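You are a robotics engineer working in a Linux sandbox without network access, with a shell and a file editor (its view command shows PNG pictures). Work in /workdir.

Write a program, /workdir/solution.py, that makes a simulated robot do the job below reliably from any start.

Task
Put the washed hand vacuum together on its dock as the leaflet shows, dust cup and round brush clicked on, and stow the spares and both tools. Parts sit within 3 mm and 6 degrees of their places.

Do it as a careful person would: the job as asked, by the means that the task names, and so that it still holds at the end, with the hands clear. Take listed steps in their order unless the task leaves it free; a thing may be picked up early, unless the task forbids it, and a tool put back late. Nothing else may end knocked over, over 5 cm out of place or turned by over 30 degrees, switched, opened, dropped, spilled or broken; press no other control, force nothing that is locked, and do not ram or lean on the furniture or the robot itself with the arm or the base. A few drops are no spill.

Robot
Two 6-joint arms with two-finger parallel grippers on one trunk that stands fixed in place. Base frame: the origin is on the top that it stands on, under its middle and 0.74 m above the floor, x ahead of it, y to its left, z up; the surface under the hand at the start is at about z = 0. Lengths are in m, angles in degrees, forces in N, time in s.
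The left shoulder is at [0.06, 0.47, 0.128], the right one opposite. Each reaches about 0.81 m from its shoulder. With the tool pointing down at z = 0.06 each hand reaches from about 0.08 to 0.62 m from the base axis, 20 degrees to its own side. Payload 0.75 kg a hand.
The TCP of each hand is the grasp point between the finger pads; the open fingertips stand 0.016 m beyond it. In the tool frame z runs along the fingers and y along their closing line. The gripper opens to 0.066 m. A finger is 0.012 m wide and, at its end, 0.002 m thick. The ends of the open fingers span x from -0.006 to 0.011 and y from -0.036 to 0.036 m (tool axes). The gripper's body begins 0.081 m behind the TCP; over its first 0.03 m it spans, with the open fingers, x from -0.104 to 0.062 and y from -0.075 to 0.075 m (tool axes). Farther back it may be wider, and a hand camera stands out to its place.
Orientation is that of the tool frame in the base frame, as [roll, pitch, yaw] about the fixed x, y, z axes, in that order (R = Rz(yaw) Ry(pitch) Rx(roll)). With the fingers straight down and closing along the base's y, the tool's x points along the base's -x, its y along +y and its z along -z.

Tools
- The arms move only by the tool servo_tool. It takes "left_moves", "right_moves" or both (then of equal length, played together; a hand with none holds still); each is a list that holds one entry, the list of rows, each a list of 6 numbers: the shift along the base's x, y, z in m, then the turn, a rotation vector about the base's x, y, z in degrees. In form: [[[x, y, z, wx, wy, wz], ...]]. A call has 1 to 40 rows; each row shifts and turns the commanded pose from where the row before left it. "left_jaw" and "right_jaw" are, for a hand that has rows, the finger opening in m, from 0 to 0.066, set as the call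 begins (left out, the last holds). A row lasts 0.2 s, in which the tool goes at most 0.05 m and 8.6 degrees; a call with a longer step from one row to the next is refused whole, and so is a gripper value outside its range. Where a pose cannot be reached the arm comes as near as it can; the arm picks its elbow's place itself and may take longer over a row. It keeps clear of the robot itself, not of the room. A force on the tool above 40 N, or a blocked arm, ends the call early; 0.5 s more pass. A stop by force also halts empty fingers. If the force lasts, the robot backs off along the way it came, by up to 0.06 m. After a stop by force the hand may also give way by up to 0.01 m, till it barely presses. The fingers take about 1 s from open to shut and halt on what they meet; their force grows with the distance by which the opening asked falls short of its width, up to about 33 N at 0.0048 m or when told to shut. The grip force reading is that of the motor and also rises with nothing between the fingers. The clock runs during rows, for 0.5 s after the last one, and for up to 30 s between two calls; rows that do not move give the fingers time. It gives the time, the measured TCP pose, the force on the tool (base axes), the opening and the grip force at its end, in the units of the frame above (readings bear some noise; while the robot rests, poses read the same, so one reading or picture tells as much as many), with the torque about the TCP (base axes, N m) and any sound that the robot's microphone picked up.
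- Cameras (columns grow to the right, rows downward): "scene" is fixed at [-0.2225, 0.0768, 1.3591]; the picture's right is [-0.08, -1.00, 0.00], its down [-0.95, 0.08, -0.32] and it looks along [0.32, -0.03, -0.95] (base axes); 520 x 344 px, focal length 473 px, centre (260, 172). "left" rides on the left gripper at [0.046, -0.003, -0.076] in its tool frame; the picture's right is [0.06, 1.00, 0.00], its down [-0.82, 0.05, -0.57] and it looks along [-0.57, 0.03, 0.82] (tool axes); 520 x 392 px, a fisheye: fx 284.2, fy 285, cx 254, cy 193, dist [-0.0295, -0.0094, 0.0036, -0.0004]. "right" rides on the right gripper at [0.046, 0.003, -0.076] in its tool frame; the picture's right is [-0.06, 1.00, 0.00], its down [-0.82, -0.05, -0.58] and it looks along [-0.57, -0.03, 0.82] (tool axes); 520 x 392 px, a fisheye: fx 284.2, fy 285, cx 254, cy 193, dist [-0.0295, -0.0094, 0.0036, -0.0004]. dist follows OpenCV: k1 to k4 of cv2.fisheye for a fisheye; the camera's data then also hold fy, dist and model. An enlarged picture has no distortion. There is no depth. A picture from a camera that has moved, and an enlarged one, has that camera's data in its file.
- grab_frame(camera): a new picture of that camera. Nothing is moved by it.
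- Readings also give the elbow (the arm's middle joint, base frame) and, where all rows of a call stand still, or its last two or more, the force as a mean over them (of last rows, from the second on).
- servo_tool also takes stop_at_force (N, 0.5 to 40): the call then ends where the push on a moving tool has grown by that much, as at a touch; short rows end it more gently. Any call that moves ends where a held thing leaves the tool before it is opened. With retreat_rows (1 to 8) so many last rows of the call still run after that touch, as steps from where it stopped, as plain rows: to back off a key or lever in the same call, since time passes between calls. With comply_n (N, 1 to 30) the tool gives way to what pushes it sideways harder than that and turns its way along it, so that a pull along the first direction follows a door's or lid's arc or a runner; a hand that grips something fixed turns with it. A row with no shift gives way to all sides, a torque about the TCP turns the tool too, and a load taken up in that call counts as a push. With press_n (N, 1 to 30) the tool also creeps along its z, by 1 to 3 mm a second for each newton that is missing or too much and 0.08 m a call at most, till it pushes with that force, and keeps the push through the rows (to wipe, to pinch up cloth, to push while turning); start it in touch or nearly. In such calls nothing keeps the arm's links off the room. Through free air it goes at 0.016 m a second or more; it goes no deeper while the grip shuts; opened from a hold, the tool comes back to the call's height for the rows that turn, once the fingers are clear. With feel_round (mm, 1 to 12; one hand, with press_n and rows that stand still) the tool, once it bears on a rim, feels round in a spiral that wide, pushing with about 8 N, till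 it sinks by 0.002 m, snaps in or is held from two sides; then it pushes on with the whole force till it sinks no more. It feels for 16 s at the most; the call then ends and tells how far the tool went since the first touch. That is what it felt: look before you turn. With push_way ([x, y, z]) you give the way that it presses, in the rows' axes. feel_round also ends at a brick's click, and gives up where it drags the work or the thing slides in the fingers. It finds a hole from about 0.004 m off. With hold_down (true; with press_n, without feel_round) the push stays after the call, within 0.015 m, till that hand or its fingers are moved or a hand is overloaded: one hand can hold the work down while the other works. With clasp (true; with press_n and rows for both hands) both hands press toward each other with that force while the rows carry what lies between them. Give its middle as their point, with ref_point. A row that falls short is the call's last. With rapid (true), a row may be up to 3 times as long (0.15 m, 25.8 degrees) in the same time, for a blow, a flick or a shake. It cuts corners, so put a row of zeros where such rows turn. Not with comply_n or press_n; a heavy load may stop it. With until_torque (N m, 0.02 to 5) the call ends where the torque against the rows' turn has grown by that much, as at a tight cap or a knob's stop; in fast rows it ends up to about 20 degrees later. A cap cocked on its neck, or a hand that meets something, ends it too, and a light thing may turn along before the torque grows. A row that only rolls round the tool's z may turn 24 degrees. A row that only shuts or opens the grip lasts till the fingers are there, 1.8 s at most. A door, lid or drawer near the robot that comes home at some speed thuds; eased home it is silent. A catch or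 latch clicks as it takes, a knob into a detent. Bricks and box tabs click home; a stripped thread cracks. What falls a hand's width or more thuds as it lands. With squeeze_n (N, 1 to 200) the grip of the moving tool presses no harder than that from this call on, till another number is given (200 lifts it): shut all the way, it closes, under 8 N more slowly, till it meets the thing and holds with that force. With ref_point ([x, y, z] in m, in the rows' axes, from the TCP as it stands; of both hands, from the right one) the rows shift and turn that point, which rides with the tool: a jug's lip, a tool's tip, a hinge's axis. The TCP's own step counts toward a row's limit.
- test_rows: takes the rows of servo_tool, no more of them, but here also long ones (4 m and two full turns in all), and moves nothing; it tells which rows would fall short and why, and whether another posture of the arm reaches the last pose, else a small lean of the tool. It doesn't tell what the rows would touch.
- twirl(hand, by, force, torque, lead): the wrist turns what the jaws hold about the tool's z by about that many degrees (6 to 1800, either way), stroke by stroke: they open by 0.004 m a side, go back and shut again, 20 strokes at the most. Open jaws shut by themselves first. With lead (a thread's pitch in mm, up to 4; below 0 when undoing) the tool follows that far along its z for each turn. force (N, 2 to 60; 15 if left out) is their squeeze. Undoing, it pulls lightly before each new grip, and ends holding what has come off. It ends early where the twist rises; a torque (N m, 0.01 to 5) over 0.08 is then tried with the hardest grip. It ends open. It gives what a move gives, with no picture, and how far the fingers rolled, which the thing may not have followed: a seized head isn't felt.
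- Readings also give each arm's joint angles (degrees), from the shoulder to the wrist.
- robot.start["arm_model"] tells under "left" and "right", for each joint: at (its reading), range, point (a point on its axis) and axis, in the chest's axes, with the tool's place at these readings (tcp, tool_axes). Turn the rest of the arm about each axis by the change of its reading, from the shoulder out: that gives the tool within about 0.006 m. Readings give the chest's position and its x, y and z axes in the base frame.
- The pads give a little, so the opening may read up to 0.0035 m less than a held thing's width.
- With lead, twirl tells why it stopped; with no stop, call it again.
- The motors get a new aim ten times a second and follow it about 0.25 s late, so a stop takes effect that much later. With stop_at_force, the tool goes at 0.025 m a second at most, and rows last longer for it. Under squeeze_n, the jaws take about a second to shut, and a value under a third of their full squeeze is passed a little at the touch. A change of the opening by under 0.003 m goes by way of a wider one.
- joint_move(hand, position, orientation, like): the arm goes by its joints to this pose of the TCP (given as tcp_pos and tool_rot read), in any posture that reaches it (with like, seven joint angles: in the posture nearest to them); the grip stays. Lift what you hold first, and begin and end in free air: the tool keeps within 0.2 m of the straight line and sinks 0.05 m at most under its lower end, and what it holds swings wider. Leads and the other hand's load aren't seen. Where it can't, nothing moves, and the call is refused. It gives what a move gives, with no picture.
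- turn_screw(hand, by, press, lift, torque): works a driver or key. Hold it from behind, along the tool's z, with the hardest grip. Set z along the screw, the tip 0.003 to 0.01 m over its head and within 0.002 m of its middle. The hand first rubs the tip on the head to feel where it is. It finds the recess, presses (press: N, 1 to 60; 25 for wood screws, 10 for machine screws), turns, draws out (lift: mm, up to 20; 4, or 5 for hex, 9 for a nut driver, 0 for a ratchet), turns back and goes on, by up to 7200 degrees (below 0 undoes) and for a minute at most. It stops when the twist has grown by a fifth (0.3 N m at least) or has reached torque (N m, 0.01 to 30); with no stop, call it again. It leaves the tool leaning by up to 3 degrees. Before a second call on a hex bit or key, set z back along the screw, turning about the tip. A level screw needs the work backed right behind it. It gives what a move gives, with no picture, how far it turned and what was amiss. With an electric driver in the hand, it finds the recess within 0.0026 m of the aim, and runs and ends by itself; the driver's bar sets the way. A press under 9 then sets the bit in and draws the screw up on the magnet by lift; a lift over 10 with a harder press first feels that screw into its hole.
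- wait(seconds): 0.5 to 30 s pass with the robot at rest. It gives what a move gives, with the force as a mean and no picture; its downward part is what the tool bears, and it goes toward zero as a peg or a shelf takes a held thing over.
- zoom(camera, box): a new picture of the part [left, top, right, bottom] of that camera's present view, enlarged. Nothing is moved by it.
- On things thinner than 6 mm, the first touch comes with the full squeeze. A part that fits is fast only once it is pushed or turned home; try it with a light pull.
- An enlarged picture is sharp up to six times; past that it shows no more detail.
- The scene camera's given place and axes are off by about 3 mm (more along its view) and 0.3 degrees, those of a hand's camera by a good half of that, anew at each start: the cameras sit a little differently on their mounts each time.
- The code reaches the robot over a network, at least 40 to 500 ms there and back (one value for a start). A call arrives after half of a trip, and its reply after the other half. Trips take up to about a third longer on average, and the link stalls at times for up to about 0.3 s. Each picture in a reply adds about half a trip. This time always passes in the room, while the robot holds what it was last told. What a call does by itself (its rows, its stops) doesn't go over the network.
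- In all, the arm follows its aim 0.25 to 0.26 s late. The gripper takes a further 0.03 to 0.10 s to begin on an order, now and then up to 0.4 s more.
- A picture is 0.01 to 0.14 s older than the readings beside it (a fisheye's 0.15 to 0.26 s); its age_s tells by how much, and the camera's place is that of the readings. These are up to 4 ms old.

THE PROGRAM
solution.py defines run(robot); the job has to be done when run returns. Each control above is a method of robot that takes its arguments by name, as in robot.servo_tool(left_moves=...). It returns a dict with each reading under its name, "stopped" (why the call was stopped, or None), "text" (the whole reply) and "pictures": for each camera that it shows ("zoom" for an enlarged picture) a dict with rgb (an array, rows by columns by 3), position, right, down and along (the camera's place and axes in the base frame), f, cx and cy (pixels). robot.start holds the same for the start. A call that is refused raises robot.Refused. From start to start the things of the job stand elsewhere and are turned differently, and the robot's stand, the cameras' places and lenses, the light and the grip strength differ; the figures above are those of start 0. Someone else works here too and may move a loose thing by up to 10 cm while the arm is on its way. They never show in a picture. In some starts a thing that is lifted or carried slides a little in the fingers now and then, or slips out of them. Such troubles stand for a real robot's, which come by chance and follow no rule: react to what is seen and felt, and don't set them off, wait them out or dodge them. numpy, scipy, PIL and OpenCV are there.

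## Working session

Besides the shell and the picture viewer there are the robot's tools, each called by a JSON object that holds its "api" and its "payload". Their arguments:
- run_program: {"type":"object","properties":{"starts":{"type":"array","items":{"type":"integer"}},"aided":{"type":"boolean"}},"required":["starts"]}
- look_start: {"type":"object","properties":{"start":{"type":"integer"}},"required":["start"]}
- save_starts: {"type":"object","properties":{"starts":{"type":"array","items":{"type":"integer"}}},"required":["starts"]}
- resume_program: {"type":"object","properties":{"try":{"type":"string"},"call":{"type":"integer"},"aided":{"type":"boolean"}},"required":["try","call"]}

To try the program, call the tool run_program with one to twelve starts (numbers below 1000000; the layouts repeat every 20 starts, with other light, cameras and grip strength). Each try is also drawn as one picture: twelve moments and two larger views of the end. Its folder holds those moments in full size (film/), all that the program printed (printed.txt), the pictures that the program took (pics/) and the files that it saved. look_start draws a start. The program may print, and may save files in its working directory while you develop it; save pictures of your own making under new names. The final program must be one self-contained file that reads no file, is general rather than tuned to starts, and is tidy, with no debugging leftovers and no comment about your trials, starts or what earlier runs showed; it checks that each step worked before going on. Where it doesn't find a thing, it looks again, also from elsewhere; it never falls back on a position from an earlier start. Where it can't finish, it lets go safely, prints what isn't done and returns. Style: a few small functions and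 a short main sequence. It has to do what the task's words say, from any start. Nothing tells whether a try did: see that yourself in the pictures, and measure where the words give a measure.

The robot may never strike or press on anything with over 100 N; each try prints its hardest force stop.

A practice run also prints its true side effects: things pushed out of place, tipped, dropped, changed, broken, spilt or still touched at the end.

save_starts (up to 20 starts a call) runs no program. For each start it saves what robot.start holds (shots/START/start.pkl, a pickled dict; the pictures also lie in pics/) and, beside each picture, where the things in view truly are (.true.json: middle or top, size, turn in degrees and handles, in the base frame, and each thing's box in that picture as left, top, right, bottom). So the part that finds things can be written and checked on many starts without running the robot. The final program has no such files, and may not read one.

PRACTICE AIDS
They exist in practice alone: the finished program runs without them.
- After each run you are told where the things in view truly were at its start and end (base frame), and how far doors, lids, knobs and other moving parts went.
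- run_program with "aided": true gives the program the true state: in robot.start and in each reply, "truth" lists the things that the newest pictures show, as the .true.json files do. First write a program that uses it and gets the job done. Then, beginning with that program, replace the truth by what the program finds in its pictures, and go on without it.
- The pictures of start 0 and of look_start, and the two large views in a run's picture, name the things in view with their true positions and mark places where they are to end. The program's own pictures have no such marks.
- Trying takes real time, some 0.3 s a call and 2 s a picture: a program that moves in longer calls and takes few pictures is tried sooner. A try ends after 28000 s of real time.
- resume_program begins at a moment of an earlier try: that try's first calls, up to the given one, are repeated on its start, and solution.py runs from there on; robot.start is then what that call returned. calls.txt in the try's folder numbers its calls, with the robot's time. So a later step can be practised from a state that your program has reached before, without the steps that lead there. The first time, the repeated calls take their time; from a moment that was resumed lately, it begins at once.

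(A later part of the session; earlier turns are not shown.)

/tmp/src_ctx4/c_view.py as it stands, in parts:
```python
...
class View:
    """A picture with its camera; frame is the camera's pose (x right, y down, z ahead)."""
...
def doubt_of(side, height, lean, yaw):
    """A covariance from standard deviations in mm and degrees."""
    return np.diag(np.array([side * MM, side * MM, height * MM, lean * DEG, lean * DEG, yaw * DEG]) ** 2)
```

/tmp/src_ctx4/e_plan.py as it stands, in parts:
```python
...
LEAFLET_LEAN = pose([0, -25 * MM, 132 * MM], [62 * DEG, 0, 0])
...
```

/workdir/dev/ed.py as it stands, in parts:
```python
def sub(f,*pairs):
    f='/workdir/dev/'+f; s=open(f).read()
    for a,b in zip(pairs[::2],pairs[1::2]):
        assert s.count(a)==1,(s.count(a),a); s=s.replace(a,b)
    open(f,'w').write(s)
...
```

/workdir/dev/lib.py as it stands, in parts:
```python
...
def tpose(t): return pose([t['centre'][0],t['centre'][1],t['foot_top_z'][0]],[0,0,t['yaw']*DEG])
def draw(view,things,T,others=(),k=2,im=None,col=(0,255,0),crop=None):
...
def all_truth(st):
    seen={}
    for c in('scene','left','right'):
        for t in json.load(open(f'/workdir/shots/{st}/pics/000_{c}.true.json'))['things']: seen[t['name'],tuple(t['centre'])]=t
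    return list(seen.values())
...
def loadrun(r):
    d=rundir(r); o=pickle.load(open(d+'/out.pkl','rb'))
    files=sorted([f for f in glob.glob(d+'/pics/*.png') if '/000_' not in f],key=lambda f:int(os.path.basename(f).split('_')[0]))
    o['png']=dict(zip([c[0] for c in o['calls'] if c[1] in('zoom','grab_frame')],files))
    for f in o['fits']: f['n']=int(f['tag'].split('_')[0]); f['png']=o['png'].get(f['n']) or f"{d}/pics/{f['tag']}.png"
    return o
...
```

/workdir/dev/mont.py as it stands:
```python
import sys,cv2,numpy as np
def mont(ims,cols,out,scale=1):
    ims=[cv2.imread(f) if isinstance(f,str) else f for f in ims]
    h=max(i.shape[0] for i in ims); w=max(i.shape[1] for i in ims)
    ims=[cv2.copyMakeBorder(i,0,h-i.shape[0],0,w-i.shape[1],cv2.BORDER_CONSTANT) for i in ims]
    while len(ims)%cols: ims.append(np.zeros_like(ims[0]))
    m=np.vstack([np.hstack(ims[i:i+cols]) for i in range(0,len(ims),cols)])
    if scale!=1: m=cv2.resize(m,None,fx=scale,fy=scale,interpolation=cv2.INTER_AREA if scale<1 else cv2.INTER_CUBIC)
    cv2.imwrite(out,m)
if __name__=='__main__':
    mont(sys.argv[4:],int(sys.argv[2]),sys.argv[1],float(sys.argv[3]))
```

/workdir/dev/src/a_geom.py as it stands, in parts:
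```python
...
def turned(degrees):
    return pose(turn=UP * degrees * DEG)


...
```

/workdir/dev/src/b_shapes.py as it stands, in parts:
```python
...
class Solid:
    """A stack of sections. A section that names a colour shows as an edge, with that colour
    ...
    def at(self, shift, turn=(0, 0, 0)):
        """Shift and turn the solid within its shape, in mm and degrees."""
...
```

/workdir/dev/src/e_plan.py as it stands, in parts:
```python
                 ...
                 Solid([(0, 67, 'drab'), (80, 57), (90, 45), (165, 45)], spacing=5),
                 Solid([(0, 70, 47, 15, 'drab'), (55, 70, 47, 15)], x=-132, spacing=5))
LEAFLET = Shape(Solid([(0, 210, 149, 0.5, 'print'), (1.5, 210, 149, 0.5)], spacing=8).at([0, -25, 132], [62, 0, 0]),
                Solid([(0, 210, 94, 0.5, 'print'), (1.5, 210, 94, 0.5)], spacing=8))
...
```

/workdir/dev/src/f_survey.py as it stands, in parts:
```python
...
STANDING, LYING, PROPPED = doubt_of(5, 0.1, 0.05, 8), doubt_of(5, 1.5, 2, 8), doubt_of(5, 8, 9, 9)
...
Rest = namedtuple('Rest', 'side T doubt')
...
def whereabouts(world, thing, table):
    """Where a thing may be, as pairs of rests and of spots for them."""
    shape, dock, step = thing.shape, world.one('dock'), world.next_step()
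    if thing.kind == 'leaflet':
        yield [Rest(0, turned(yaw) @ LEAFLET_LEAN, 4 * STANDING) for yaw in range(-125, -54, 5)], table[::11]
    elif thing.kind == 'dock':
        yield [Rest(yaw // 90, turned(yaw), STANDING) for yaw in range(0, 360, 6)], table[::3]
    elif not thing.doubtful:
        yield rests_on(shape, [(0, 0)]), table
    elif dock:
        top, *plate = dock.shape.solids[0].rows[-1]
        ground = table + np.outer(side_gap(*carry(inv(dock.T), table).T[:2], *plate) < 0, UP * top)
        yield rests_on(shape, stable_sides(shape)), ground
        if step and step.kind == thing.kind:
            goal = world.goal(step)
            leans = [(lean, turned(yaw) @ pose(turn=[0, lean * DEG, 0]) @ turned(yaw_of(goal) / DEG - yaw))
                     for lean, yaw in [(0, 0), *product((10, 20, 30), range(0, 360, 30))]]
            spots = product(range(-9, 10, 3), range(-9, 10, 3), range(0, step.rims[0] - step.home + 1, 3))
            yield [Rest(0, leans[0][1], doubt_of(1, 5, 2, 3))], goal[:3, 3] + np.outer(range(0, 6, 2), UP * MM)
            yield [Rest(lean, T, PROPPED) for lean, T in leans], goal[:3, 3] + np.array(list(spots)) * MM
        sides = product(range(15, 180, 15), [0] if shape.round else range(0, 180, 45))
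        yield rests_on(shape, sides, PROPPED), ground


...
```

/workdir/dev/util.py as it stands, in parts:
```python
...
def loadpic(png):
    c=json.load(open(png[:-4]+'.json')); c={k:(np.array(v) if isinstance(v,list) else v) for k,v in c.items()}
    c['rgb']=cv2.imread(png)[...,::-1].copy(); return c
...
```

```bash
cd /workdir/dev; cat src/g_skill.py src/h_main.py; cat z_dev.py build.py ed.py lg
```

```text
# ---------------------------------------------------------------- seeing from the hands

SEEN = 0.33
SLACK, FIRST_SLACK, WIDE_SLACK = doubt_of(0.7, 0.7, 0.25, 0.25), doubt_of(4, 2, 0.5, 2), doubt_of(10, 10, 3, 3)
SLIP_DOUBT = np.diag(np.array([3 * MM, 0.8 * MM, 3 * MM, 2 * DEG, 5 * DEG, 2 * DEG]) ** 2)


def locate_things(world, view, things, doubt, guess=None):
    """Fit things as one body; the fit gives the pose of the first."""
    anchor = things[0].T
    return locate(view, [(thing.shape, inv(anchor) @ thing.T) for thing in things],
                  anchor if guess is None else guess, doubt, world.placed(things))


def sight(world, arm, view, things, slack=SLACK):
    """Set an arm's error right by things in its view. Tells whether they were seen."""
    known = things[0].T
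    arm.loosen(known, slack)
    fit = locate_things(world, view, things, arm.doubt_at(known))
    log(' sight', arm.name, things[0].kind, fit.score, fit.count, dd(known, fit.T), sd(fit.spread))  #D
    if fit.score > SEEN:
        arm.correct(fit.T, known, fit.spread)
        view.frame = known @ inv(fit.T) @ view.frame
    return fit.score > SEEN


def must_sight(world, arm, view, things, slack=SLACK):
    if not sight(world, arm, view, things, slack):
        raise Trouble(f'the {things[0].kind} is not where it was', world.one('dock') if things[0].step else things[0])


def blur(view, T, across, along):
    """The doubt that stays in any fit: so many mm across the line of sight and along it."""
    ray = np.r_[unit(T[:3, 3] - view.frame[:3, 3]), 0, 0, 0]
    return doubt_of(across, across, 0.5, 0.5) + np.outer(ray, ray) * (along * MM) ** 2


def check_grip(world, arm, view):
    """Find how the part lies in the fingers, where it may have slid or swung. Gives the doubt about that."""
    part, pad, axes = arm.load, arm.tool @ pose(PAD), np.kron(np.eye(2), arm.tool[:3, :3])
    doubt = doubt_moved(axes @ SLIP_DOUBT @ axes.T, (part.T - pad)[:3, 3])
    fit = locate_things(world, view, [part], doubt)
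    if fit.score < 0.55:
        guesses = [moved(pad @ pose(turn=[0, swing * DEG, 0]) @ inv(pad) @ part.T, -UP * slide * MM)
                   for slide, swing in product((0, 8, 16, 24), (-30, -15, 0, 15, 30))]
        other = max((locate_things(world, view, [part], doubt, T) for T in guesses), key=lambda fit: fit.score)
        log(' slid?', fit.score, other.score, other.count, dd(part.T, other.T))  #D
        if other.score > fit.score + 0.08:
            fit = other
    log(' grip', fit.score, fit.count, dd(part.T, fit.T), sd(fit.spread))  #D
    if fit.score < SEEN:
        return doubt
    part.T, arm.grip = fit.T, inv(arm.tool) @ fit.T
    return fit.spread + blur(view, part.T, 0.4, 1.5)


def watch(world, arm, part, step, doubt):
    """Fit a part in an enlarged picture that also shows the things it is to sit on."""
    guides = world.guides(step)
    top = guides[0].T[2, 3] + guides[0].shape.height - part.T[2, 3]
    view = arm.look(around(part.T, 0.04, top - 0.05, max(top + 0.03, min(part.shape.height, 0.065))))
    must_sight(world, arm, view, guides)
    fit = locate_things(world, view, [part], doubt)
    log(' watch', fit.score, fit.count, dd(part.T, fit.T), sd(fit.spread), 'ray', unit(part.T[:3, 3] - view.frame[:3, 3]))  #D
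    fit.spread = fit.spread + arm.doubt_at(part.T) + blur(view, part.T, 0.15, 2)
    return fit


def measure(world, arm, step):
    """Find the held part's pose over its seat with the cameras of both hands."""
    part, view = arm.load, arm.look()
    in_hand = check_grip(world, arm, view)
    sight(world, arm, view, world.guides(step))
    for slack in (in_hand, WIDE_SLACK):
        arm.loosen(part.T, slack)
        doubt = arm.doubt_at(part.T)
        fit = watch(world, arm.other, part, step, doubt + doubt_of(2, 2, 1.5, 1.5))
        if fit.score > SEEN:
            gain = doubt @ inv(doubt + fit.spread)
            arm.correct(part.T, moved(part.T, gain @ step_between(part.T, fit.T)), doubt - gain @ doubt)
            return
    raise Trouble(f'the {part.kind} is not seen at its seat')


def seems_home(world, arm, part, step):
    """Whether an arm's camera shows that a part is in its place."""
    goal, fit = world.goal(step), watch(world, arm, part, step, doubt_of(2, 2, 2, 3))
    miss = (fit.T - goal)[:3, 3]
    twist = 0 if part.shape.round else np.arcsin(abs(np.sin(yaw_of(fit.T) - yaw_of(goal))))
    near = miss @ np.linalg.solve(fit.spread[:3, :3] + np.eye(3) * (2.5 * MM) ** 2, miss) < 1
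    log('END', dd(goal, fit.T), near, tru(part.kind))  #D
    return fit.score > SEEN and near and max(lean_of(fit.T), twist) < 4.5 * DEG


# ---------------------------------------------------------------- handling

def grasp(world, part, hold):
    """Bring the fingers round a part by sight, and shut them."""
    arm, T = hold.arm, part.T @ hold.pose
    park(world, arm.other)
    arm.set_jaw(hold.opening)
    travel(world, arm, backed_off(T))
    for back, slack in ((35 * MM, FIRST_SLACK), (12 * MM, 4 * SLACK), (0, SLACK), (0, SLACK)):
        view = arm.look(None if back else around(part.T, part.shape.radius + 6 * MM, 0, part.shape.height))
        must_sight(world, arm, view, [part], slack)
        arm.settle(backed_off(T, back), (2.5 * MM, 3 * MM) if back else (1.2 * MM, MM))
        log('at', dd(T, arm.tool), tru(part.kind))  #D
    arm.set_jaw(0)
    log('closed', arm.opening / MM, dd(T, arm.tool), arm.force)  #D
    if abs(arm.opening - hold.width + MM) > 5 * MM:
        arm.set_jaw(hold.opening)
        raise Trouble(f'the fingers missed the {part.kind}', part)
    arm.load_with(part)


def take(world, part, hold):
    """Pick a part up, clear of what it sits in."""
    arm = hold.arm
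    rise = max([25 * MM] + [(below.T - part.T)[2, 3] + below.shape.height for below in world.under(part.T)])
    grasp(world, part, hold)
    arm.go(moved(arm.tool, UP * (rise + 15 * MM)), 8 * MM)
    check_grip(world, arm, arm.look())
    log('lifted', arm.opening / MM, dd(inv(hold.pose), arm.grip), tru(part.kind))  #D


def holding_at(arm, goal, height):
    """The tool's pose that puts the held part so high over a goal."""
    return moved(goal, UP * height) @ inv(arm.grip)


def height_over(part, goal):
    return part.T[2, 3] - goal[2, 3]


def lower(arm, goal, end, lag=3.5 * MM):
    """Let the held part down to a height over the goal. Gives False where it meets something first."""
    asked = got = height_over(arm.load, goal)
    while asked > end:
        asked = max(end, min(asked - MM, got - lag - 0.5 * MM), asked - 4 * MM)
        stopped = arm.go(holding_at(arm, goal, asked), 2.5 * MM, free=False)['stopped']
        before, got = got, height_over(arm.load, goal)
        log('  down', asked / MM, dd(goal, arm.load.T), arm.force)  #D
        if stopped or arm.clicked or got - asked > lag and before - got < 0.7 * MM:
            return False
    return True


def press(arm, goal):
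    if not arm.clicked:
        lower(arm, goal, -20 * MM, 12 * MM)


def line_up(world, arm, step, goal, rim):
    """Bring the held part's foot to the middle of its seat, just over the rim."""
    for height in (9, 7, 6):
        arm.settle(holding_at(arm, goal, rim + height * MM), (1.2 * MM, 2 * MM), 2, arm.grip[:3, 3])
        measure(world, arm, step)
        miss = step_between(goal, arm.load.T)
        log('over', dd(goal, arm.load.T), tru(arm.load.kind))  #D
        if norm(miss[:2]) < 2 * MM and norm(miss[3:]) < 1.5 * DEG:
            break
    for height in (5, 2.5):
        arm.settle(holding_at(arm, goal, rim + height * MM), (height * 0.2 * MM, 1.5 * MM), 4, arm.grip[:3, 3])
    log('lined', dd(goal, arm.load.T))  #D


def let_go(arm):
    """Ease the push, open the fingers and back off."""
    T = arm.tool
    arm.unload()
    arm.go(T, free=False)
    arm.set_jaw(arm.opening + 14 * MM)
    log('opened', dd(T, arm.tool))  #D
    arm.go(backed_off(T, 12 * MM), 5 * MM)
    arm.go(backed_off(T), 10 * MM)


def set_down(world, arm, spot):
    """Put the held part on the table."""
    travel(world, arm, holding_at(arm, spot, 35 * MM))
    view = arm.look()
    check_grip(world, arm, view)
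    take_bearings(world, arm, view)
    arm.settle(holding_at(arm, spot, 18 * MM), (2 * MM, 1.5 * MM))
    if lower(arm, spot, -25 * MM):
        raise Trouble('the table was not felt')
    arm.load.T, arm.load.doubtful = spot, lean_of(spot) > 10 * DEG
    let_go(arm)


def put_aside(world, arm):
    _, spot = place_aside(world, arm, arm.load, arm.grip, arm.held_width)
    if spot is None:
        raise Trouble(f'there is no room for the {arm.load.kind}')
    set_down(world, arm, spot)


def bring_over(world, arm, step, goal, rims):
    """Carry the held part to its seat, and have the other hand look on from the side."""
    part, watcher = arm.load, arm.other
    travel(world, arm, holding_at(arm, goal, rims[0] + 30 * MM))
    sight(world, arm, arm.look(), world.on_dock(), FIRST_SLACK)
    gap = around(goal, part.shape.radius, rims[-1] + MM, rims[0] + 20 * MM)
    watcher.set_jaw(OPEN)
    travel(world, watcher, viewpoint(world, watcher, gap, [part, world.one('dock'), *world.under(goal)]))
    must_sight(world, watcher, watcher.look(), world.on_dock(), FIRST_SLACK)
    measure(world, arm, step)
    arm.settle(holding_at(arm, goal, rims[0] + 16 * MM), (3 * MM, 3 * MM), 2, arm.grip[:3, 3])


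def insert(world, arm, step, goal, rims):
    """Lower the held part into its seat, lifting it and aiming anew whenever it lands on a rim."""
    part, rim = arm.load, rims[0]
    for _ in range(8):
        line_up(world, arm, step, goal, rim)
        if rim > rims[-1] and lower(arm, goal, rims[-1] + 8 * MM):
            rim = rims[-1]
            continue
        lower(arm, goal, (step.drop or -8) * MM)
        if step.clicks and height_over(part, goal) < 5 * MM:
            press(arm, goal)
        if arm.clicked:
            return
        measure(world, arm, step)
        log('in?', dd(goal, part.T), arm.force, tru(part.kind))  #D
        if height_over(part, goal) < (step.drop + 2.5) * MM:
            if step.clicks:
                press(arm, goal)
            return
    raise Trouble(f'the {part.kind} does not go in')


def seat(world, arm, step, goal):
    """Put the held part into its place, let go, and see that it stays there."""
    part, rims = arm.load, [(rim - step.home) * MM for rim in step.rims]
    bring_over(world, arm, step, goal, rims)
    insert(world, arm, step, goal, rims)
    part.T, part.doubtful = goal, True
    let_go(arm)
    if not (arm.clicked or seems_home(world, arm.other, part, step) or seems_home(world, arm, part, step)):
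        raise Trouble(f'the {part.kind} does not sit right')
    part.step, part.doubtful = step, False
    world.put(part, world.goal(step))


# ---------------------------------------------------------------- the job

# The leaflet's steps. Lengths are in mm in the dock's frame: x along the dock, the height of the
# part's foot when home, the heights at which it meets a rim, and how far it is left to slide by itself.
Step = namedtuple('Step', 'name kind guides x home rims clicks drop', defaults=(False, 0))
STEPS = [
    Step('motor unit', 'motor', ['dock'], 0, 8, [32]),
    Step('scent disc', 'disc', ['motor'], 0, 117, [141], drop=19.5),
    Step('filter', 'filter', ['motor'], 0, 129, [141]),
    Step('mesh guard', 'guard', ['motor'], 0, 141, [184]),
    Step('dust cup', 'cup', ['motor'], 0, 133, [193, 141], clicks=True),
    Step('round brush', 'brush', ['cup', 'motor'], 0, 218, [238], clicks=True),
    Step('spare battery', 'battery', ['dock'], -66, 8, [32]),
    Step('spare filter', 'filter', ['dock'], -122, 8, [32, 20]),
    Step('crevice tool', 'crevice', ['dock'], 64, 32, [52]),
    Step('upholstery tool', 'upholstery', ['dock'], 116, 32, [52]),
]
ROUNDS = 14


def plan_move(world, parts, step):
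    """The easiest part to use, where to bring it next (its seat, or a better spot on the table),
    and the holds at both ends."""
    goal = world.goal(step)
    puts = holds(world, parts[0], goal, (step.rims[0] - step.home + 30) * MM)
    takes, part = min(((holds(world, part, part.T), part) for part in parts), key=lambda t: best_pair(t[0], puts)[0])
    (cost, first, last), stop = best_pair(takes, puts), None
    log('=====', step.kind, cost, first.arm.name, first.width, 180 - lean_of(first.pose) / DEG)  #D
    if cost > 5 and min(hold.cost for hold in takes) < cost - 2:
        for point, yaw in product(free_spots(world, part, part.shape.radius), [0] if part.shape.round else range(0, 180, 45)):
            there = holds(world, part, pose(point) @ turned(yaw))
            leg = best_pair(takes, there)
            total = leg[0] + best_pair(there, puts)[0] + 2
            if total < cost:
                cost, stop, (_, first, last) = total, pose(point) @ turned(yaw), leg
        log('staged', cost, first.arm.name, first.width, 180 - lean_of(first.pose) / DEG, None if stop is None else stop[:3, 3])  #D
    return part, stop, first if cost < np.inf else None, last


def fetch(world, part):
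    """Pick up a part that has fallen or stands awkwardly, and put it down in the open."""
    best = (np.inf, None)
    for hold in odd_holds(world, part):
        if hold.cost < best[0] - 3:
            cost = hold.cost + place_aside(world, hold.arm, part, inv(hold.pose), hold.width)[0]
            best = min(best, (cost, hold), key=lambda option: option[0])
    if best[1] is None:
        raise Trouble(f'the {part.kind} is out of reach')
    log('fetch', part.kind, best[0], best[1].cost, best[1].arm.name, best[1].width, best[1].opening, 180 - lean_of(best[1].pose) / DEG, 180 - lean_of(part.T @ best[1].pose) / DEG)  #D
    take(world, part, best[1])
    put_aside(world, best[1].arm)


def sort_out(world, part, step):
    """Look at a part that may rest in any way. Accept it if it stands or is home, else stand it up."""
    arm, goal = inspect(world, part), world.goal(step)
    if lean_of(part.T) < 6 * DEG and abs(part.T[2, 3]) < 4 * MM:
        part.doubtful = False
    elif norm((part.T - goal)[:3, 3]) < 10 * MM and seems_home(world, arm, part, step):
        if step.clicks:
            hold = min(holds(world, part, part.T), key=lambda hold: hold.cost)
            grasp(world, part, hold)
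            press(hold.arm, part.T)
            let_go(hold.arm)
        part.step, part.doubtful = step, False
        world.put(part, goal)
    else:
        fetch(world, part)


def advance(world):
    """Do the next thing that the first open step needs."""
    step = world.next_step()
    parts = [thing for thing in world.things if thing.kind == step.kind and not thing.step]
    if not parts or not world.one('dock'):
        raise Trouble(f'the {"dock" if parts else step.name} is not to be seen')
    if any(part.doubtful for part in parts):
        sort_out(world, max(parts, key=lambda part: part.doubtful), step)
        return
    part, stop, first, last = plan_move(world, parts, step)
    if first is None:
        fetch(world, part)
        return
    take(world, part, first)
    if stop is None:
        seat(world, first.arm, step, world.goal(step) @ last.pose @ inv(first.pose))
    else:
        set_down(world, first.arm, stop @ last.pose @ inv(first.pose))


def clear_hands(world):
    """Put down whatever is still held, and take the hands away."""
    for arm in world.arms:
        if arm.load:
            put_aside(world, arm)
        park(world, arm)


def attempt(world, action):
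    """Do something, and tell whether it worked."""
    try:
        action(world)
    except (Trouble, world.robot.Refused) as trouble:
        print(f'Setback: {trouble}.')
        log('TROUBLE', trouble)  #D
        world.lose(getattr(trouble, 'lost', None))
        return False
    return True


def run(robot):
    world, rounds = World(robot), []
    while rounds.count(world.next_step()) < ROUNDS:
        rounds.append(world.next_step())
        if attempt(world, survey) and attempt(world, clear_hands):
            if not world.open_steps():
                print('The hand vacuum is together on its dock, and the spares and tools are stowed.')
                return
            attempt(world, advance)
    attempt(world, clear_hands)
    print('Not done:', ', '.join(step.name for step in world.open_steps()) or 'the last check')

import pickle as _pickle, time as _time, traceback as _tb
np.set_printoptions(precision=2, suppress=True, linewidth=200)
NAMES={'charging dock':'dock','motor unit':'motor','scent disc':'disc','pleated filter':'filter','mesh guard':'guard','spare battery':'battery','crevice tool':'crevice','upholstery tool':'upholstery','dust cup':'cup','round dusting brush':'brush','leaflet':'leaflet'}
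class _S: n=0; t=0; truth=[]; lines=[]; fits=[]; calls=[]; kept=[]
def log(*a):
    s=' '.join('%.2f'%x if isinstance(x,float) else str(x) for x in a)
    with open('log.txt','a') as f: f.write('%d t%.0f %s\n'%(_S.n,_S.t,s))
def keep(*a): _S.kept.append((_S.n,)+a)
def tpose(t): return pose([t['centre'][0],t['centre'][1],t['foot_top_z'][0]],[0,0,t['yaw']*DEG])
def truth_things(tr):
    return [Thing(NAMES[t['name']],tpose(t)) for t in tr if t['name'] in NAMES]
def tru(kind):
    return ' | '.join('%s xyz %s yaw %s tilt %s foot %s'%(kind,np.round(np.array(t['centre'])*1000).astype(int).tolist(),t['yaw'],t['tilt'],round(t['foot_top_z'][0]*1000)) for t in _S.truth if NAMES.get(t['name'])==kind)
class _Proxy:
    def __init__(s,r):
        s.r=r; s.start=r.start; s.Refused=r.Refused; _S.truth=r.start.get('truth') or []
        for k,p in (r.start.get('pictures') or {}).items(): p['tag']='000_'+k
    def __getattr__(s,name):
        def f(**kw):
            _S.n+=1
            r=getattr(s.r,name)(**kw)
            _S.t=r.get('t',_S.t) or _S.t
            if r.get('truth'): _S.truth=r['truth']
            for k,p in (r.get('pictures') or {}).items(): p['tag']='%03d_%s'%(_S.n,k)
            _S.calls.append((_S.n,name,kw,{k:v for k,v in r.items() if k!='pictures'}))
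            if r.get('stopped'): log('STOPPED',r['stopped'])
            for k in r:
                if 'heard' in k and r[k]: log('SOUND',k,r[k])
            return r
        return f
_vinit=View.__init__
def _vi(s,p,*a,**k): _vinit(s,p,*a,**k); s.tag=p.get('tag')
View.__init__=_vi
def _names(L):
    N={id(v):k for k,v in [*SHAPES.items(),*[(k,v) for k,v in globals().items() if isinstance(v,Shape)]]}
    return [(N.get(id(a)),b) for a,b in L]
_locate=locate
def locate(view,things,guess,doubt,others=(),*k,**kw):
    fit=_locate(view,things,guess,doubt,others,*k,**kw)
    _S.fits.append(dict(tag=view.tag,frame=view.frame.copy(),things=_names(things),guess=guess,doubt=doubt,others=_names(others),blockers=_names(view.blockers),balls=getattr(view,'balls',None),T=fit.T,score=fit.score,spread=fit.spread,count=fit.count,truth=_S.truth,k=k))
    return fit
_run=run
def run(robot):
    t0=_time.time()
    try: _run(_Proxy(robot))
    except Exception:
        log(_tb.format_exc()); print(_tb.format_exc()[-600:])
    finally:
        _pickle.dump(dict(fits=_S.fits,calls=_S.calls,kept=_S.kept),open('out.pkl','wb'))
        print('calls',_S.n,'sim',round(_S.t),'real',round(_time.time()-t0),'cpu',round(_time.process_time()))
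def dd(A,B): return step_between(A,B)/[MM,MM,MM,DEG,DEG,DEG]
def sd(C): return np.sqrt(abs(C.diagonal()))/[MM,MM,MM,DEG,DEG,DEG]
import sys,glob,re
src=''.join(open(f).read() for f in sorted(glob.glob('/workdir/dev/src/[a-y]_*.py')))
mode=sys.argv[1]
if mode=='final':
    src=''.join(l for l in src.splitlines(True) if not l.rstrip().endswith('#D'))
else:
    if mode!='dev': src+='\n'+open('/workdir/dev/tests/%s.py'%mode).read()
    src+=open('/workdir/dev/z_dev.py').read()
compile(src,'solution.py','exec')
open('/workdir/solution.py','w').write(src); print(len(src.splitlines()),'lines')
def sub(f,*pairs):
    f='/workdir/dev/'+f; s=open(f).read()
    for a,b in zip(pairs[::2],pairs[1::2]):
        assert s.count(a)==1,(s.count(a),a); s=s.replace(a,b)
    open(f,'w').write(s)
def between(f,a,b,new):
    f='/workdir/dev/'+f; s=open(f).read(); i=s.index(a); j=s.index(b,i) if b else len(s)
    open(f,'w').write(s[:i]+new+s[j:])
#!/bin/bash
# lg RUN:START from to [pattern]
r=${1%:*}; s=${1#*:}; f=/workdir/runs/$(printf %03d $r)_start$s/log.txt
awk -v a=${2:-0} -v b=${3:-99999} '$1+0>=a && $1+0<=b' $f | grep -E "${4:-.}" | grep -vE "${5:-follow| way }" | sed -E 's/  +/ /g; s/\[ /[/g; s/ \]/]/g; s/ t[0-9]+ / /; s/([0-9]\.[0-9])[0-9]([] ])/\1\2/3g' | sed -E '/sight|grip|watch/ s/\] \[[^]]*\]/]/' | cut -c1-170
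```

```bash
cd /workdir/dev; cat lib.py show.py; python3 - <<'E'
from ed import *
sub('src/e_plan.py',"Solid([(0, 70, 47, 15, 'drab'), (55, 70, 47, 15)], x=-132, spacing=5))","Solid([(0, 70, 47, 15, 'drab'), (55, 70, 47, 15)], spacing=5).at([-132, 0, 0]))")
sub('src/f_survey.py',"Rest(0, turned(yaw) @ LEAFLET_LEAN, 4 * STANDING)","Rest(0, turned(yaw), doubt_of(10, 4, 0.5, 16))")
E
cat t_find.py; ls /workdir/runs | tail -12; df -h /workdir | tail -1
```

```text
import sys,glob; sys.path.insert(0,'/workdir/dev')
from util import *
for _f in sorted(glob.glob('/workdir/dev/src/[a-y]_*.py')):
    exec(compile(open(_f).read(),_f,'exec'),globals())
NAMES={'charging dock':'dock','motor unit':'motor','scent disc':'disc','pleated filter':'filter','mesh guard':'guard','spare battery':'battery','crevice tool':'crevice','upholstery tool':'upholstery','dust cup':'cup','round dusting brush':'brush','leaflet':'leaflet'}
def tpose(t): return pose([t['centre'][0],t['centre'][1],t['foot_top_z'][0]],[0,0,t['yaw']*DEG])
def draw(view,things,T,others=(),k=2,im=None,col=(0,255,0),crop=None):
    if im is None: im=cv2.resize((255*(view.rgb[...,::-1]/255)**0.75).astype(np.uint8),None,fx=k,fy=k,interpolation=cv2.INTER_CUBIC)
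    P,D=edges_in_view(view,things,T,others); u=view.project(P)
    u=u[sample(view.free,u)>0.99] if len(u) else u
    for x,y in (u+0.5)*k-0.5:
        cv2.circle(im,(int(round(x)),int(round(y))),0 if k<2 else 1,col,-1)
    if crop and len(u):
        c=((u.max(0)+u.min(0))/2*k).astype(int); im=cv2.getRectSubPix(im,crop,(float(c[0]),float(c[1])))
    return im
def log(*a): pass
class Fake:
    def __init__(s,st): s.start=pickle.load(open(f'/workdir/shots/{st}/start.pkl','rb'))
def truth_things(tr):
    out=[]
    for t in tr:
        k=NAMES[t['name']]; out.append(Thing(k,tpose(t)))
    return out
def all_truth(st):
    seen={}
    for c in('scene','left','right'):
        for t in json.load(open(f'/workdir/shots/{st}/pics/000_{c}.true.json'))['things']: seen[t['name'],tuple(t['centre'])]=t
    return list(seen.values())
def shp(n): return SHAPES[n] if n in SHAPES else globals()[n]
def unn(L): return [(shp(n),T) for n,T in L]
def rundir(r):
    g=sorted(glob.glob(f'/workdir/runs/{r}' if 'start' in r else '/workdir/runs/%03d_start%s'%(int(r.split(':')[0]),r.split(':')[1]))); return g[-1]
def loadrun(r):
    d=rundir(r); o=pickle.load(open(d+'/out.pkl','rb'))
    files=sorted([f for f in glob.glob(d+'/pics/*.png') if '/000_' not in f],key=lambda f:int(os.path.basename(f).split('_')[0]))
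    o['png']=dict(zip([c[0] for c in o['calls'] if c[1] in('zoom','grab_frame')],files))
    for f in o['fits']: f['n']=int(f['tag'].split('_')[0]); f['png']=o['png'].get(f['n']) or f"{d}/pics/{f['tag']}.png"
    return o
def fview(f):
    v=View(loadpic(f['png'])); v.frame=f['frame']; v.blockers=unn(f['blockers'])
    if f.get('balls') is not None: v.balls=f['balls']
    return v
def dd(A,B): return step_between(A,B)/[MM,MM,MM,DEG,DEG,DEG]
def sd(C): return np.sqrt(abs(C.diagonal()))/[MM,MM,MM,DEG,DEG,DEG]
def tru(k): return ''
from lib import *
# show.py run cols scale call call ...
o=loadrun(sys.argv[1]); ims=[]
for n in sys.argv[4:]:
    im=None
    for i,f in enumerate([f for f in o['fits'] if int(f['tag'][:f['tag'].index('_')])==int(n)]):
        im=draw(fview(f),unn(f['things']),f['T'],unn(f['others']),im=im,col=[(0,255,0),(255,0,255),(0,255,255),(255,255,0)][i%4])
        cv2.putText(im,'%s %s %.2f'%(n,f['things'][0][0],f['score']),(200,30+30*i),0,1,(0,0,255),2)
    if im is None:
        im=cv2.resize(cv2.imread(o['png'][int(n)]),None,fx=2,fy=2); cv2.putText(im,n,(200,30),0,1,(0,0,255),2)
    ims.append(im)
mont(ims,int(sys.argv[2]),'/tmp/m.png',float(sys.argv[3]))
from mos import *
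import lib,time
np.set_printoptions(precision=0,suppress=True)
LOG=[]
lib.log=lambda *a: LOG.append(a)
View.tag=None
tag=sys.argv[1]
for r in sys.argv[2:] or RUNS:
    m=Mosaic(r,'before'); w=World(m)
    for a in w.arms: a.read(m.servo)
    lib.park_both=lambda w:None; lib.outlooks=lambda w:[(w.look,w.look(),CLEAR)]
    for tg in ['before']+['before','after']*(tag=='after'):
        m=w.robot=Mosaic(r,tg); t0=time.time(); LOG.clear(); print(r,tg,end=' ')
        for a in w.arms: a.read(m.servo)
        survey(w)
        for a in LOG:
            if a[0]=='check': print(a[1][:3],'%.2f/%.1f'%(a[3],a[5]),end=' ')
            if a[0]=='FIND': print('|',a[1][:3],*a[3],end=' ')
        for t in w.things:
            tr=[x for x in m.truth if NAMES[x['name']]==t.kind]
            if not tr or t.kind=='leaflet': continue
            x=min(tr,key=lambda x:norm(t.middle-x['centre'])); e=norm(t.middle-x['centre'])/MM; le=abs(lean_of(t.T)/DEG-x['tilt'])
            ye=0 if t.shape.round or x['tilt']>10 else abs((yaw_of(t.T)/DEG-x['yaw']+90)%(360 if t.kind=='dock' else 180)-90)
            if e>15 or le>6 or ye>5: print('BAD %s(%d,%d,%d)'%(t.kind,e,le,ye),end=' ')
        print('lost',[t.kind for t in w.lost],'t %.0f z %d'%(time.time()-t0,m.count))
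    pickle.dump([(t.kind,t.T,t.doubtful) for t in w.things],open('/tmp/w_%s.pkl'%r,'wb'))
016_start26
016_start27
016_start28
016_start49
018_start0
018_start10
018_start11
018_start21
018_start3
018_start5
018_start6
018_start9
/dev/vda        252G  5.2G   77G   7% /
```

```bash
cd /workdir/dev; export OPENBLAS_NUM_THREADS=1; cat util.py mos.py; cat > /tmp/a.py <<'E'
from lib import *
np.set_printoptions(precision=3,suppress=True)
for st in (0,6,9,21,39):
    for t in all_truth(st):
        if t['name']=='leaflet': print(st,t)
E
python3 - < /tmp/a.py
```

```text
import json,pickle,numpy as np,cv2,glob,os,sys
sys.path.insert(0,'/workdir/dev')
from mont import mont
np.set_printoptions(precision=4,suppress=True,linewidth=200)
def loadpic(png):
    c=json.load(open(png[:-4]+'.json')); c={k:(np.array(v) if isinstance(v,list) else v) for k,v in c.items()}
    c['rgb']=cv2.imread(png)[...,::-1].copy(); return c
def proj(c,P):
    d=(np.asarray(P)-c['position'])@np.array([c['right'],c['down'],c['along']]).T
    if c.get('model')=='fisheye':
        r=np.hypot(d[...,0],d[...,1])+1e-12; th=np.arctan2(r,d[...,2]); k=c['dist']
        s=th*(1+k[0]*th**2+k[1]*th**4+k[2]*th**6+k[3]*th**8)/r
    else: s=1/d[...,2]
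    return np.stack([c['cx']+c['f']*d[...,0]*s,c['cy']+c.get('fy',c['f'])*d[...,1]*s],-1)
def rect(c,o,ex,ey,xr,yr,res=0.00025,grid=0.01):
    xs=np.arange(xr[0],xr[1],res); ys=np.arange(yr[1],yr[0],-res)
    P=np.array(o)+xs[None,:,None]*np.array(ex)+ys[:,None,None]*np.array(ey)
    u=proj(c,P).astype(np.float32)
    im=cv2.remap(c['rgb'][...,::-1].copy(),u[...,0],u[...,1],cv2.INTER_CUBIC)
    im=(255*(im/255)**0.7).astype(np.uint8)
    for x in np.arange(np.ceil(xr[0]/grid),xr[1]/grid)*grid:
        for y in np.arange(np.ceil(yr[0]/grid),yr[1]/grid)*grid:
            p=(int(round((x-xr[0])/res)),int(round((yr[1]-y)/res)))
            cv2.circle(im,p,1,(0,255,255) if abs(x)>1e-6 and abs(y)>1e-6 else (0,0,255),-1)
    for x in np.arange(np.ceil(xr[0]/grid),xr[1]/grid)*grid: cv2.putText(im,f'{x*1000:.0f}',(int((x-xr[0])/res)-8,10),0,0.33,(255,255,0))
    for y in np.arange(np.ceil(yr[0]/grid),yr[1]/grid)*grid: cv2.putText(im,f'{y*1000:.0f}',(0,int((yr[1]-y)/res)+3),0,0.33,(255,255,0))
    return im
from lib import *
class Mosaic:
    """Stand-in for the scene camera, from 36 tiles."""
    def __init__(s,r,tag):
        s.o=o=loadrun(r); k=[k for k in o['kept'] if k[1]==tag][0]; s.truth=k[2]; s.balls=k[3]; n=k[0]
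        s.full=loadpic(o['png'][n]); s.reply=o['calls'][n-1][3]; s.count=0
        s.servo=[c[3] for c in o['calls'][:n] if c[1]=='servo_tool'][-1]
        f=f'/tmp/mos_{r}_{tag}.png'
        if not os.path.exists(f):
            big=np.zeros((344*6,520*6,3),np.uint8); big[:]=cv2.resize(s.full['rgb'],None,fx=6,fy=6,interpolation=cv2.INTER_CUBIC)
            for i in range(n+1,n+37):
                p=loadpic(o['png'][i]); a=6*s.full['f']/p['f']
                M=np.array([[a,0,6*s.full['cx']-0.5-a*(p['cx']-0.5)],[0,a,6*s.full['cy']-0.5-a*(p['cy']-0.5)]])
                w=cv2.warpAffine(p['rgb'],M,big.shape[1::-1],flags=cv2.INTER_CUBIC,borderMode=cv2.BORDER_REPLICATE)
                m=cv2.warpAffine(np.ones(p['rgb'].shape[:2],np.float32),M,big.shape[1::-1])>0.2
                big[m]=(w[m]*(big[m].mean()/w[m].mean())).clip(0,255)
            cv2.imwrite(f,big)
        s.big=cv2.imread(f)
        s.start=pickle.load(open('/workdir/shots/%s/start.pkl'%r.split(':')[1],'rb'))
    def grab_frame(s,camera): return dict(pictures={camera:s.full})
    def zoom(s,camera,box):
        s.count+=1
        k=min(520/(box[2]-box[0]),344/(box[3]-box[1])); p=dict(s.full); p['f']=k*p['f']; p.pop('fy',None)
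        p['cx']=260+k*(s.full['cx']-(box[0]+box[2])/2); p['cy']=172+k*(s.full['cy']-(box[1]+box[3])/2); a=k/6
        M=np.array([[a,0,p['cx']-0.5-a*(6*s.full['cx']-0.5)],[0,a,p['cy']-0.5-a*(6*s.full['cy']-0.5)]])
        p['rgb']=cv2.warpAffine(s.big if a>0.7 else cv2.GaussianBlur(s.big,(0,0),0.45/a),M,(520,344),flags=cv2.INTER_CUBIC,borderMode=cv2.BORDER_REPLICATE)
        return dict(pictures={'zoom':p})
RUNS=['16:%d'%s for s in(20,21,22,23,24,25,26,27,28,49)]
0 {'name': 'leaflet', 'centre': [0.583, 0.04, 0.133], 'size': [0.42, 0.193, 0.265], 'yaw': -90.0, 'tilt': 0, 'foot_top_z': [0.0, 0.265], 'box': [283, 132, 535, 426]}
6 {'name': 'leaflet', 'centre': [0.576, 0.015, 0.133], 'size': [0.42, 0.193, 0.265], 'yaw': -90.0, 'tilt': 0, 'foot_top_z': [0.0, 0.265], 'box': [150, 185, 498, 438]}
9 {'name': 'leaflet', 'centre': [0.52, 0.12, 0.133], 'size': [0.42, 0.193, 0.265], 'yaw': -92.0, 'tilt': 0, 'foot_top_z': [0.0, 0.265], 'box': [482, 80, 560, 239]}
21 {'name': 'leaflet', 'centre': [0.546, -0.066, 0.133], 'size': [0.42, 0.193, 0.265], 'yaw': -83.0, 'tilt': 0, 'foot_top_z': [0.0, 0.265], 'box': [209, 147, 494, 400]}
39 {'name': 'leaflet', 'centre': [0.624, -0.012, 0.133], 'size': [0.42, 0.193, 0.265], 'yaw': -92.0, 'tilt': 0, 'foot_top_z': [0.0, 0.265], 'box': [151, 193, 465, 406]}
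```

```bash
cd /workdir/dev; export OPENBLAS_NUM_THREADS=1; cat > /tmp/a.py <<'E'
from lib import *
ims=[]
for r,n in (('18:21',8),('18:21',342),('18:6',31),('18:9',5),('18:0',5),('18:10',5)):
    o=loadrun(r); st=int(r.split(':')[1])
    t=[t for t in all_truth(st) if t['name']=='leaflet'][0]
    while n not in o['png']: n+=1
    v=View(loadpic(o['png'][n]))
    im=draw(v,[(LEAFLET,np.eye(4))],tpose(t)); cv2.putText(im,'%s %d'%(r,n),(20,30),0,1,(0,0,255),2); ims.append(im)
mont(ims,2,'/tmp/m.png',0.8)
E
timeout 500 python3 - < /tmp/a.py
```

```text
(no output)
```

View /tmp/m.png

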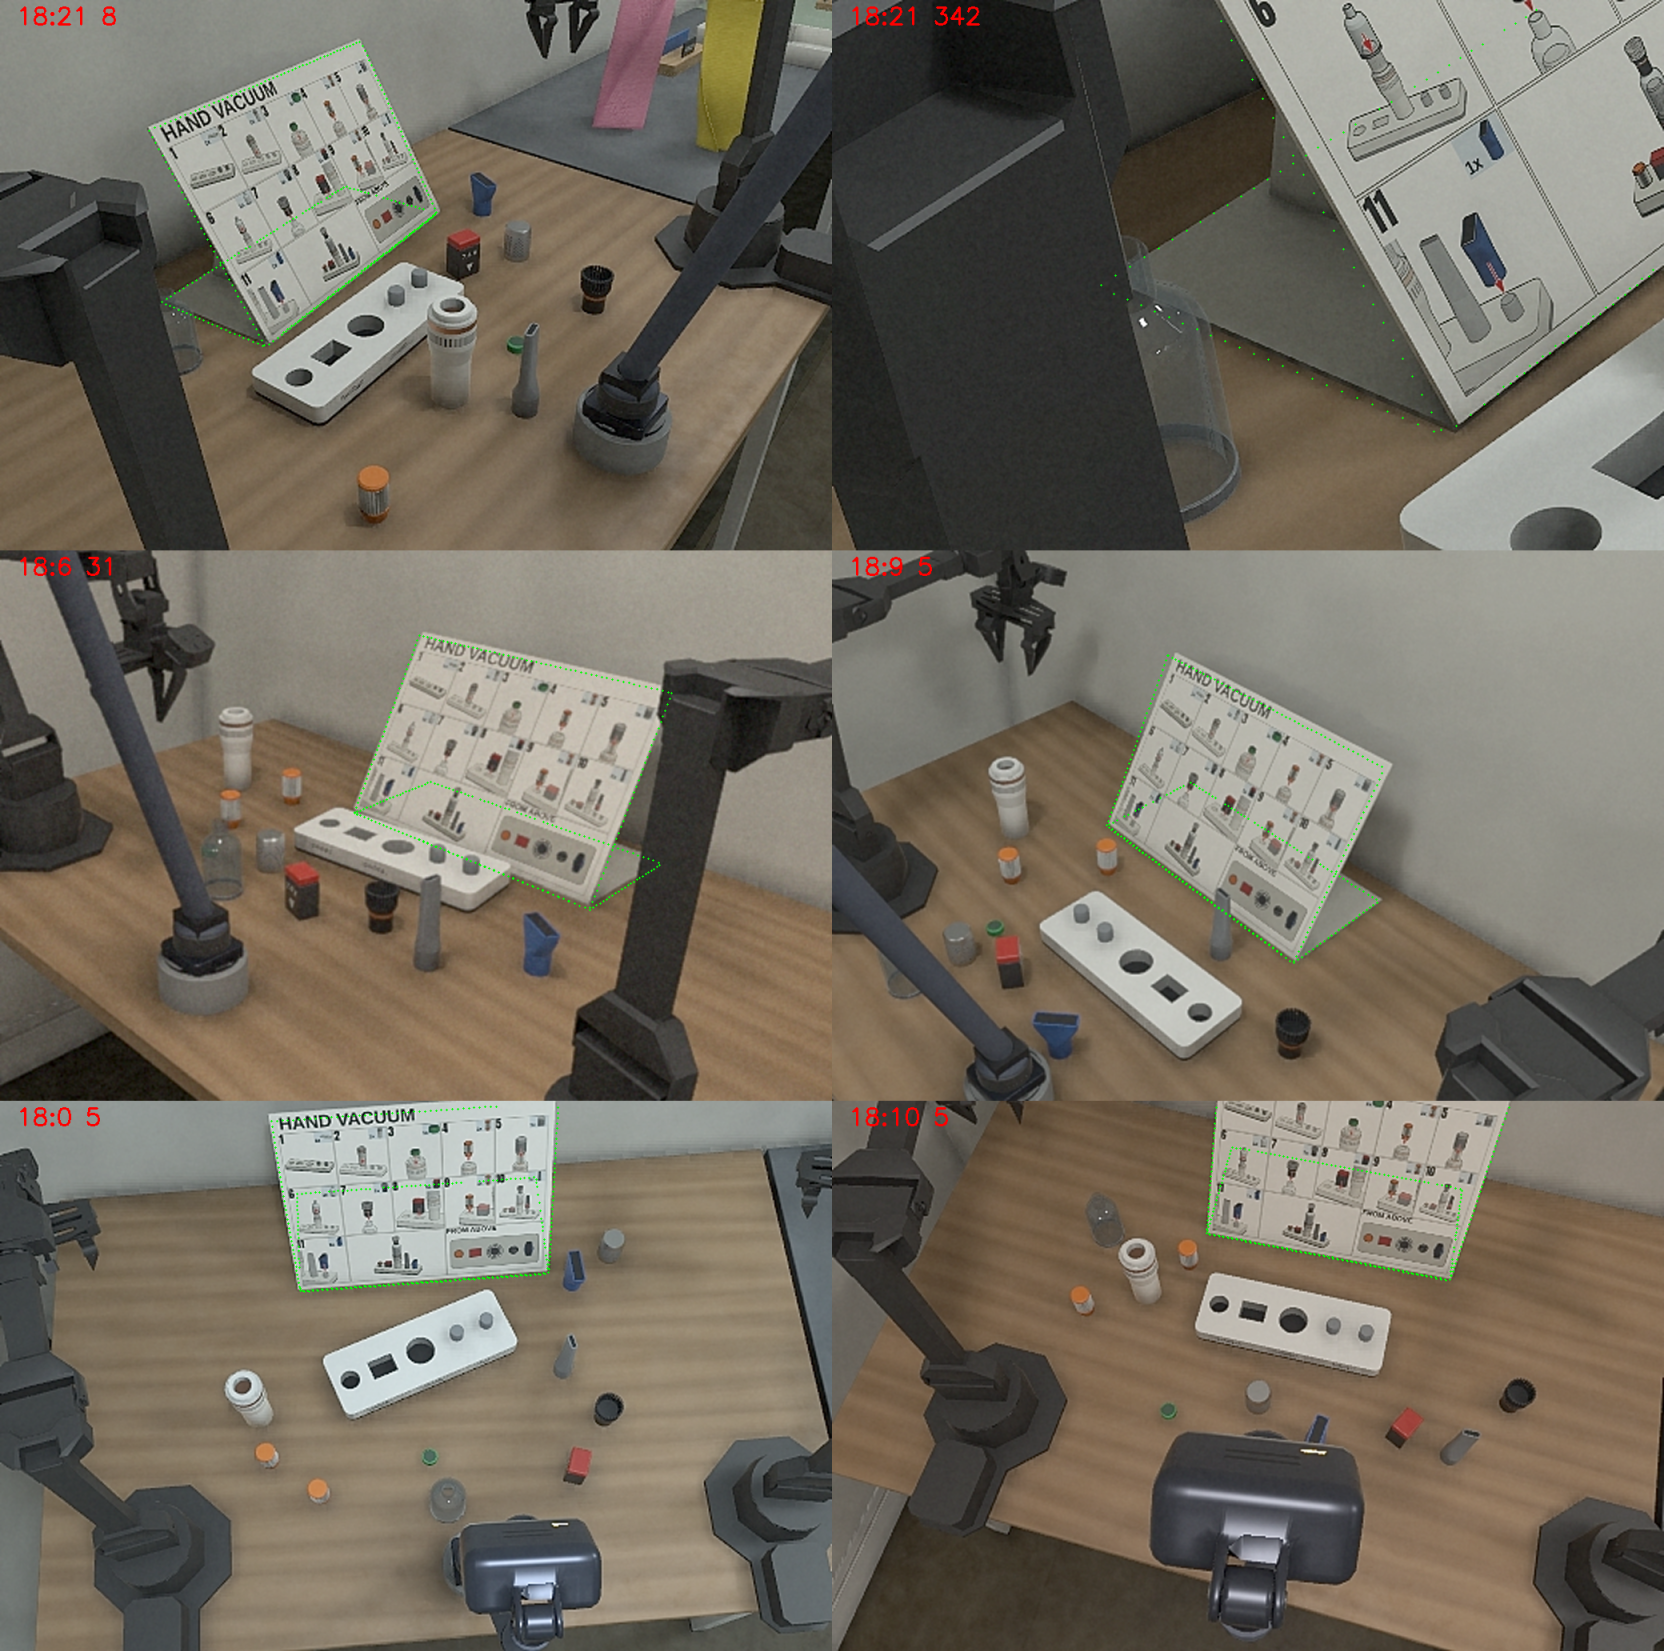

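```bash
cd /workdir/dev; for s in 0 3 5 6 9 10 11 21; do echo "== $s"; grep -E "STOPPED|TROUBLE" /workdir/runs/018_start$s/log.txt | head -9 | cut -c1-150; done; for s in 0 3 5 6 9 10 11 21; do echo -n "$s: "; awk '/=====/{if(k)printf "%s:%d ",k,n; k=$4; n=0} /lined/{n++} END{print k":"n}' /workdir/runs/018_start$s/log.txt; done
```

```text
== 0
534 t660 TROUBLE the filter is not seen at its seat
566 t724 TROUBLE the filter is not where it was
== 3
128 t204 TROUBLE the filter is not where it was
364 t585 TROUBLE the motor is not where it was
551 t1193 TROUBLE the filter is not where it seemed to be
1000 t2852 TROUBLE the guard is not where it seemed to be
1164 t3392 TROUBLE the guard is not where it seemed to be
1309 t3878 TROUBLE the guard is not where it seemed to be
1416 t4189 TROUBLE the guard is not where it seemed to be
1561 t4678 TROUBLE the guard is not where it seemed to be
1719 t5193 TROUBLE the guard is not where it seemed to be
== 5
== 6
357 t492 TROUBLE the dust cup is not to be seen
396 t576 TROUBLE the cup is out of reach
415 t623 TROUBLE the cup is not where it seemed to be
450 t738 TROUBLE the cup is not where it seemed to be
489 t842 TROUBLE the cup is not where it seemed to be
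527 t960 TROUBLE the cup is not where it seemed to be
566 t1077 TROUBLE the cup is not where it seemed to be
607 t1247 TROUBLE the cup is not where it was
645 t1342 TROUBLE the cup is out of reach
== 9
103 t124 STOPPED stopped in row 9 (left hand): the held thing left the tool; the commanded pose is now the measured one
103 t124 TROUBLE the disc slipped out of the fingers
484 t588 STOPPED stopped in row 7 (right hand): the held thing left the tool; the commanded pose is now the measured one
484 t588 TROUBLE the battery slipped out of the fingers
741 t1011 TROUBLE the filter is not seen at its seat
775 t1071 TROUBLE the filter is not where it was
856 t1176 TROUBLE the filter is not seen at its seat
883 t1225 TROUBLE the filter is not where it was
== 10
== 11
== 21
324 t364 TROUBLE the cup slipped out of the fingers
325 t365 STOPPED stopped in row 1 (left hand): the held thing left the tool; the commanded pose is now the measured one
325 t365 TROUBLE the arm was stopped on its way
453 t545 TROUBLE the dust cup is not to be seen
482 t589 TROUBLE the cup is not where it seemed to be
513 t709 TROUBLE the cup is not where it was
542 t756 TROUBLE the cup is not where it seemed to be
571 t835 TROUBLE the cup is not where it seemed to be
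602 t958 TROUBLE the cup is not where it seemed to be
0: motor:1 disc:1 filter:2 guard:1 cup:2 brush:2 battery:0 battery:1 filter:2 filter:0 filter:2 crevice:1 upholstery:1
3: motor:1 disc:1 filter:0 filter:1 guard:1 cup:2 filter:0 filter:1
5: motor:1 disc:1 filter:1 guard:1 cup:2 brush:1 battery:0 battery:1 filter:2 crevice:1 upholstery:1
6: motor:1 disc:1 filter:1 guard:3 cup:2
9: motor:1 disc:0 disc:1 filter:1 guard:1 cup:2 brush:1 battery:0 battery:0 battery:1 filter:0 filter:0 filter:0 filter:0 filter:0 filter:2 crevice:1 upholstery:1
10: motor:1 disc:1 filter:1 guard:1 cup:2 brush:1 battery:1 filter:2 crevice:1 upholstery:1
11: motor:1 disc:1 filter:1 guard:1 cup:2 brush:1 battery:0 battery:1 filter:2 crevice:1 upholstery:1
21: motor:1 disc:1 filter:1 guard:3 cup:0 cup:2 filter:0 filter:0
```

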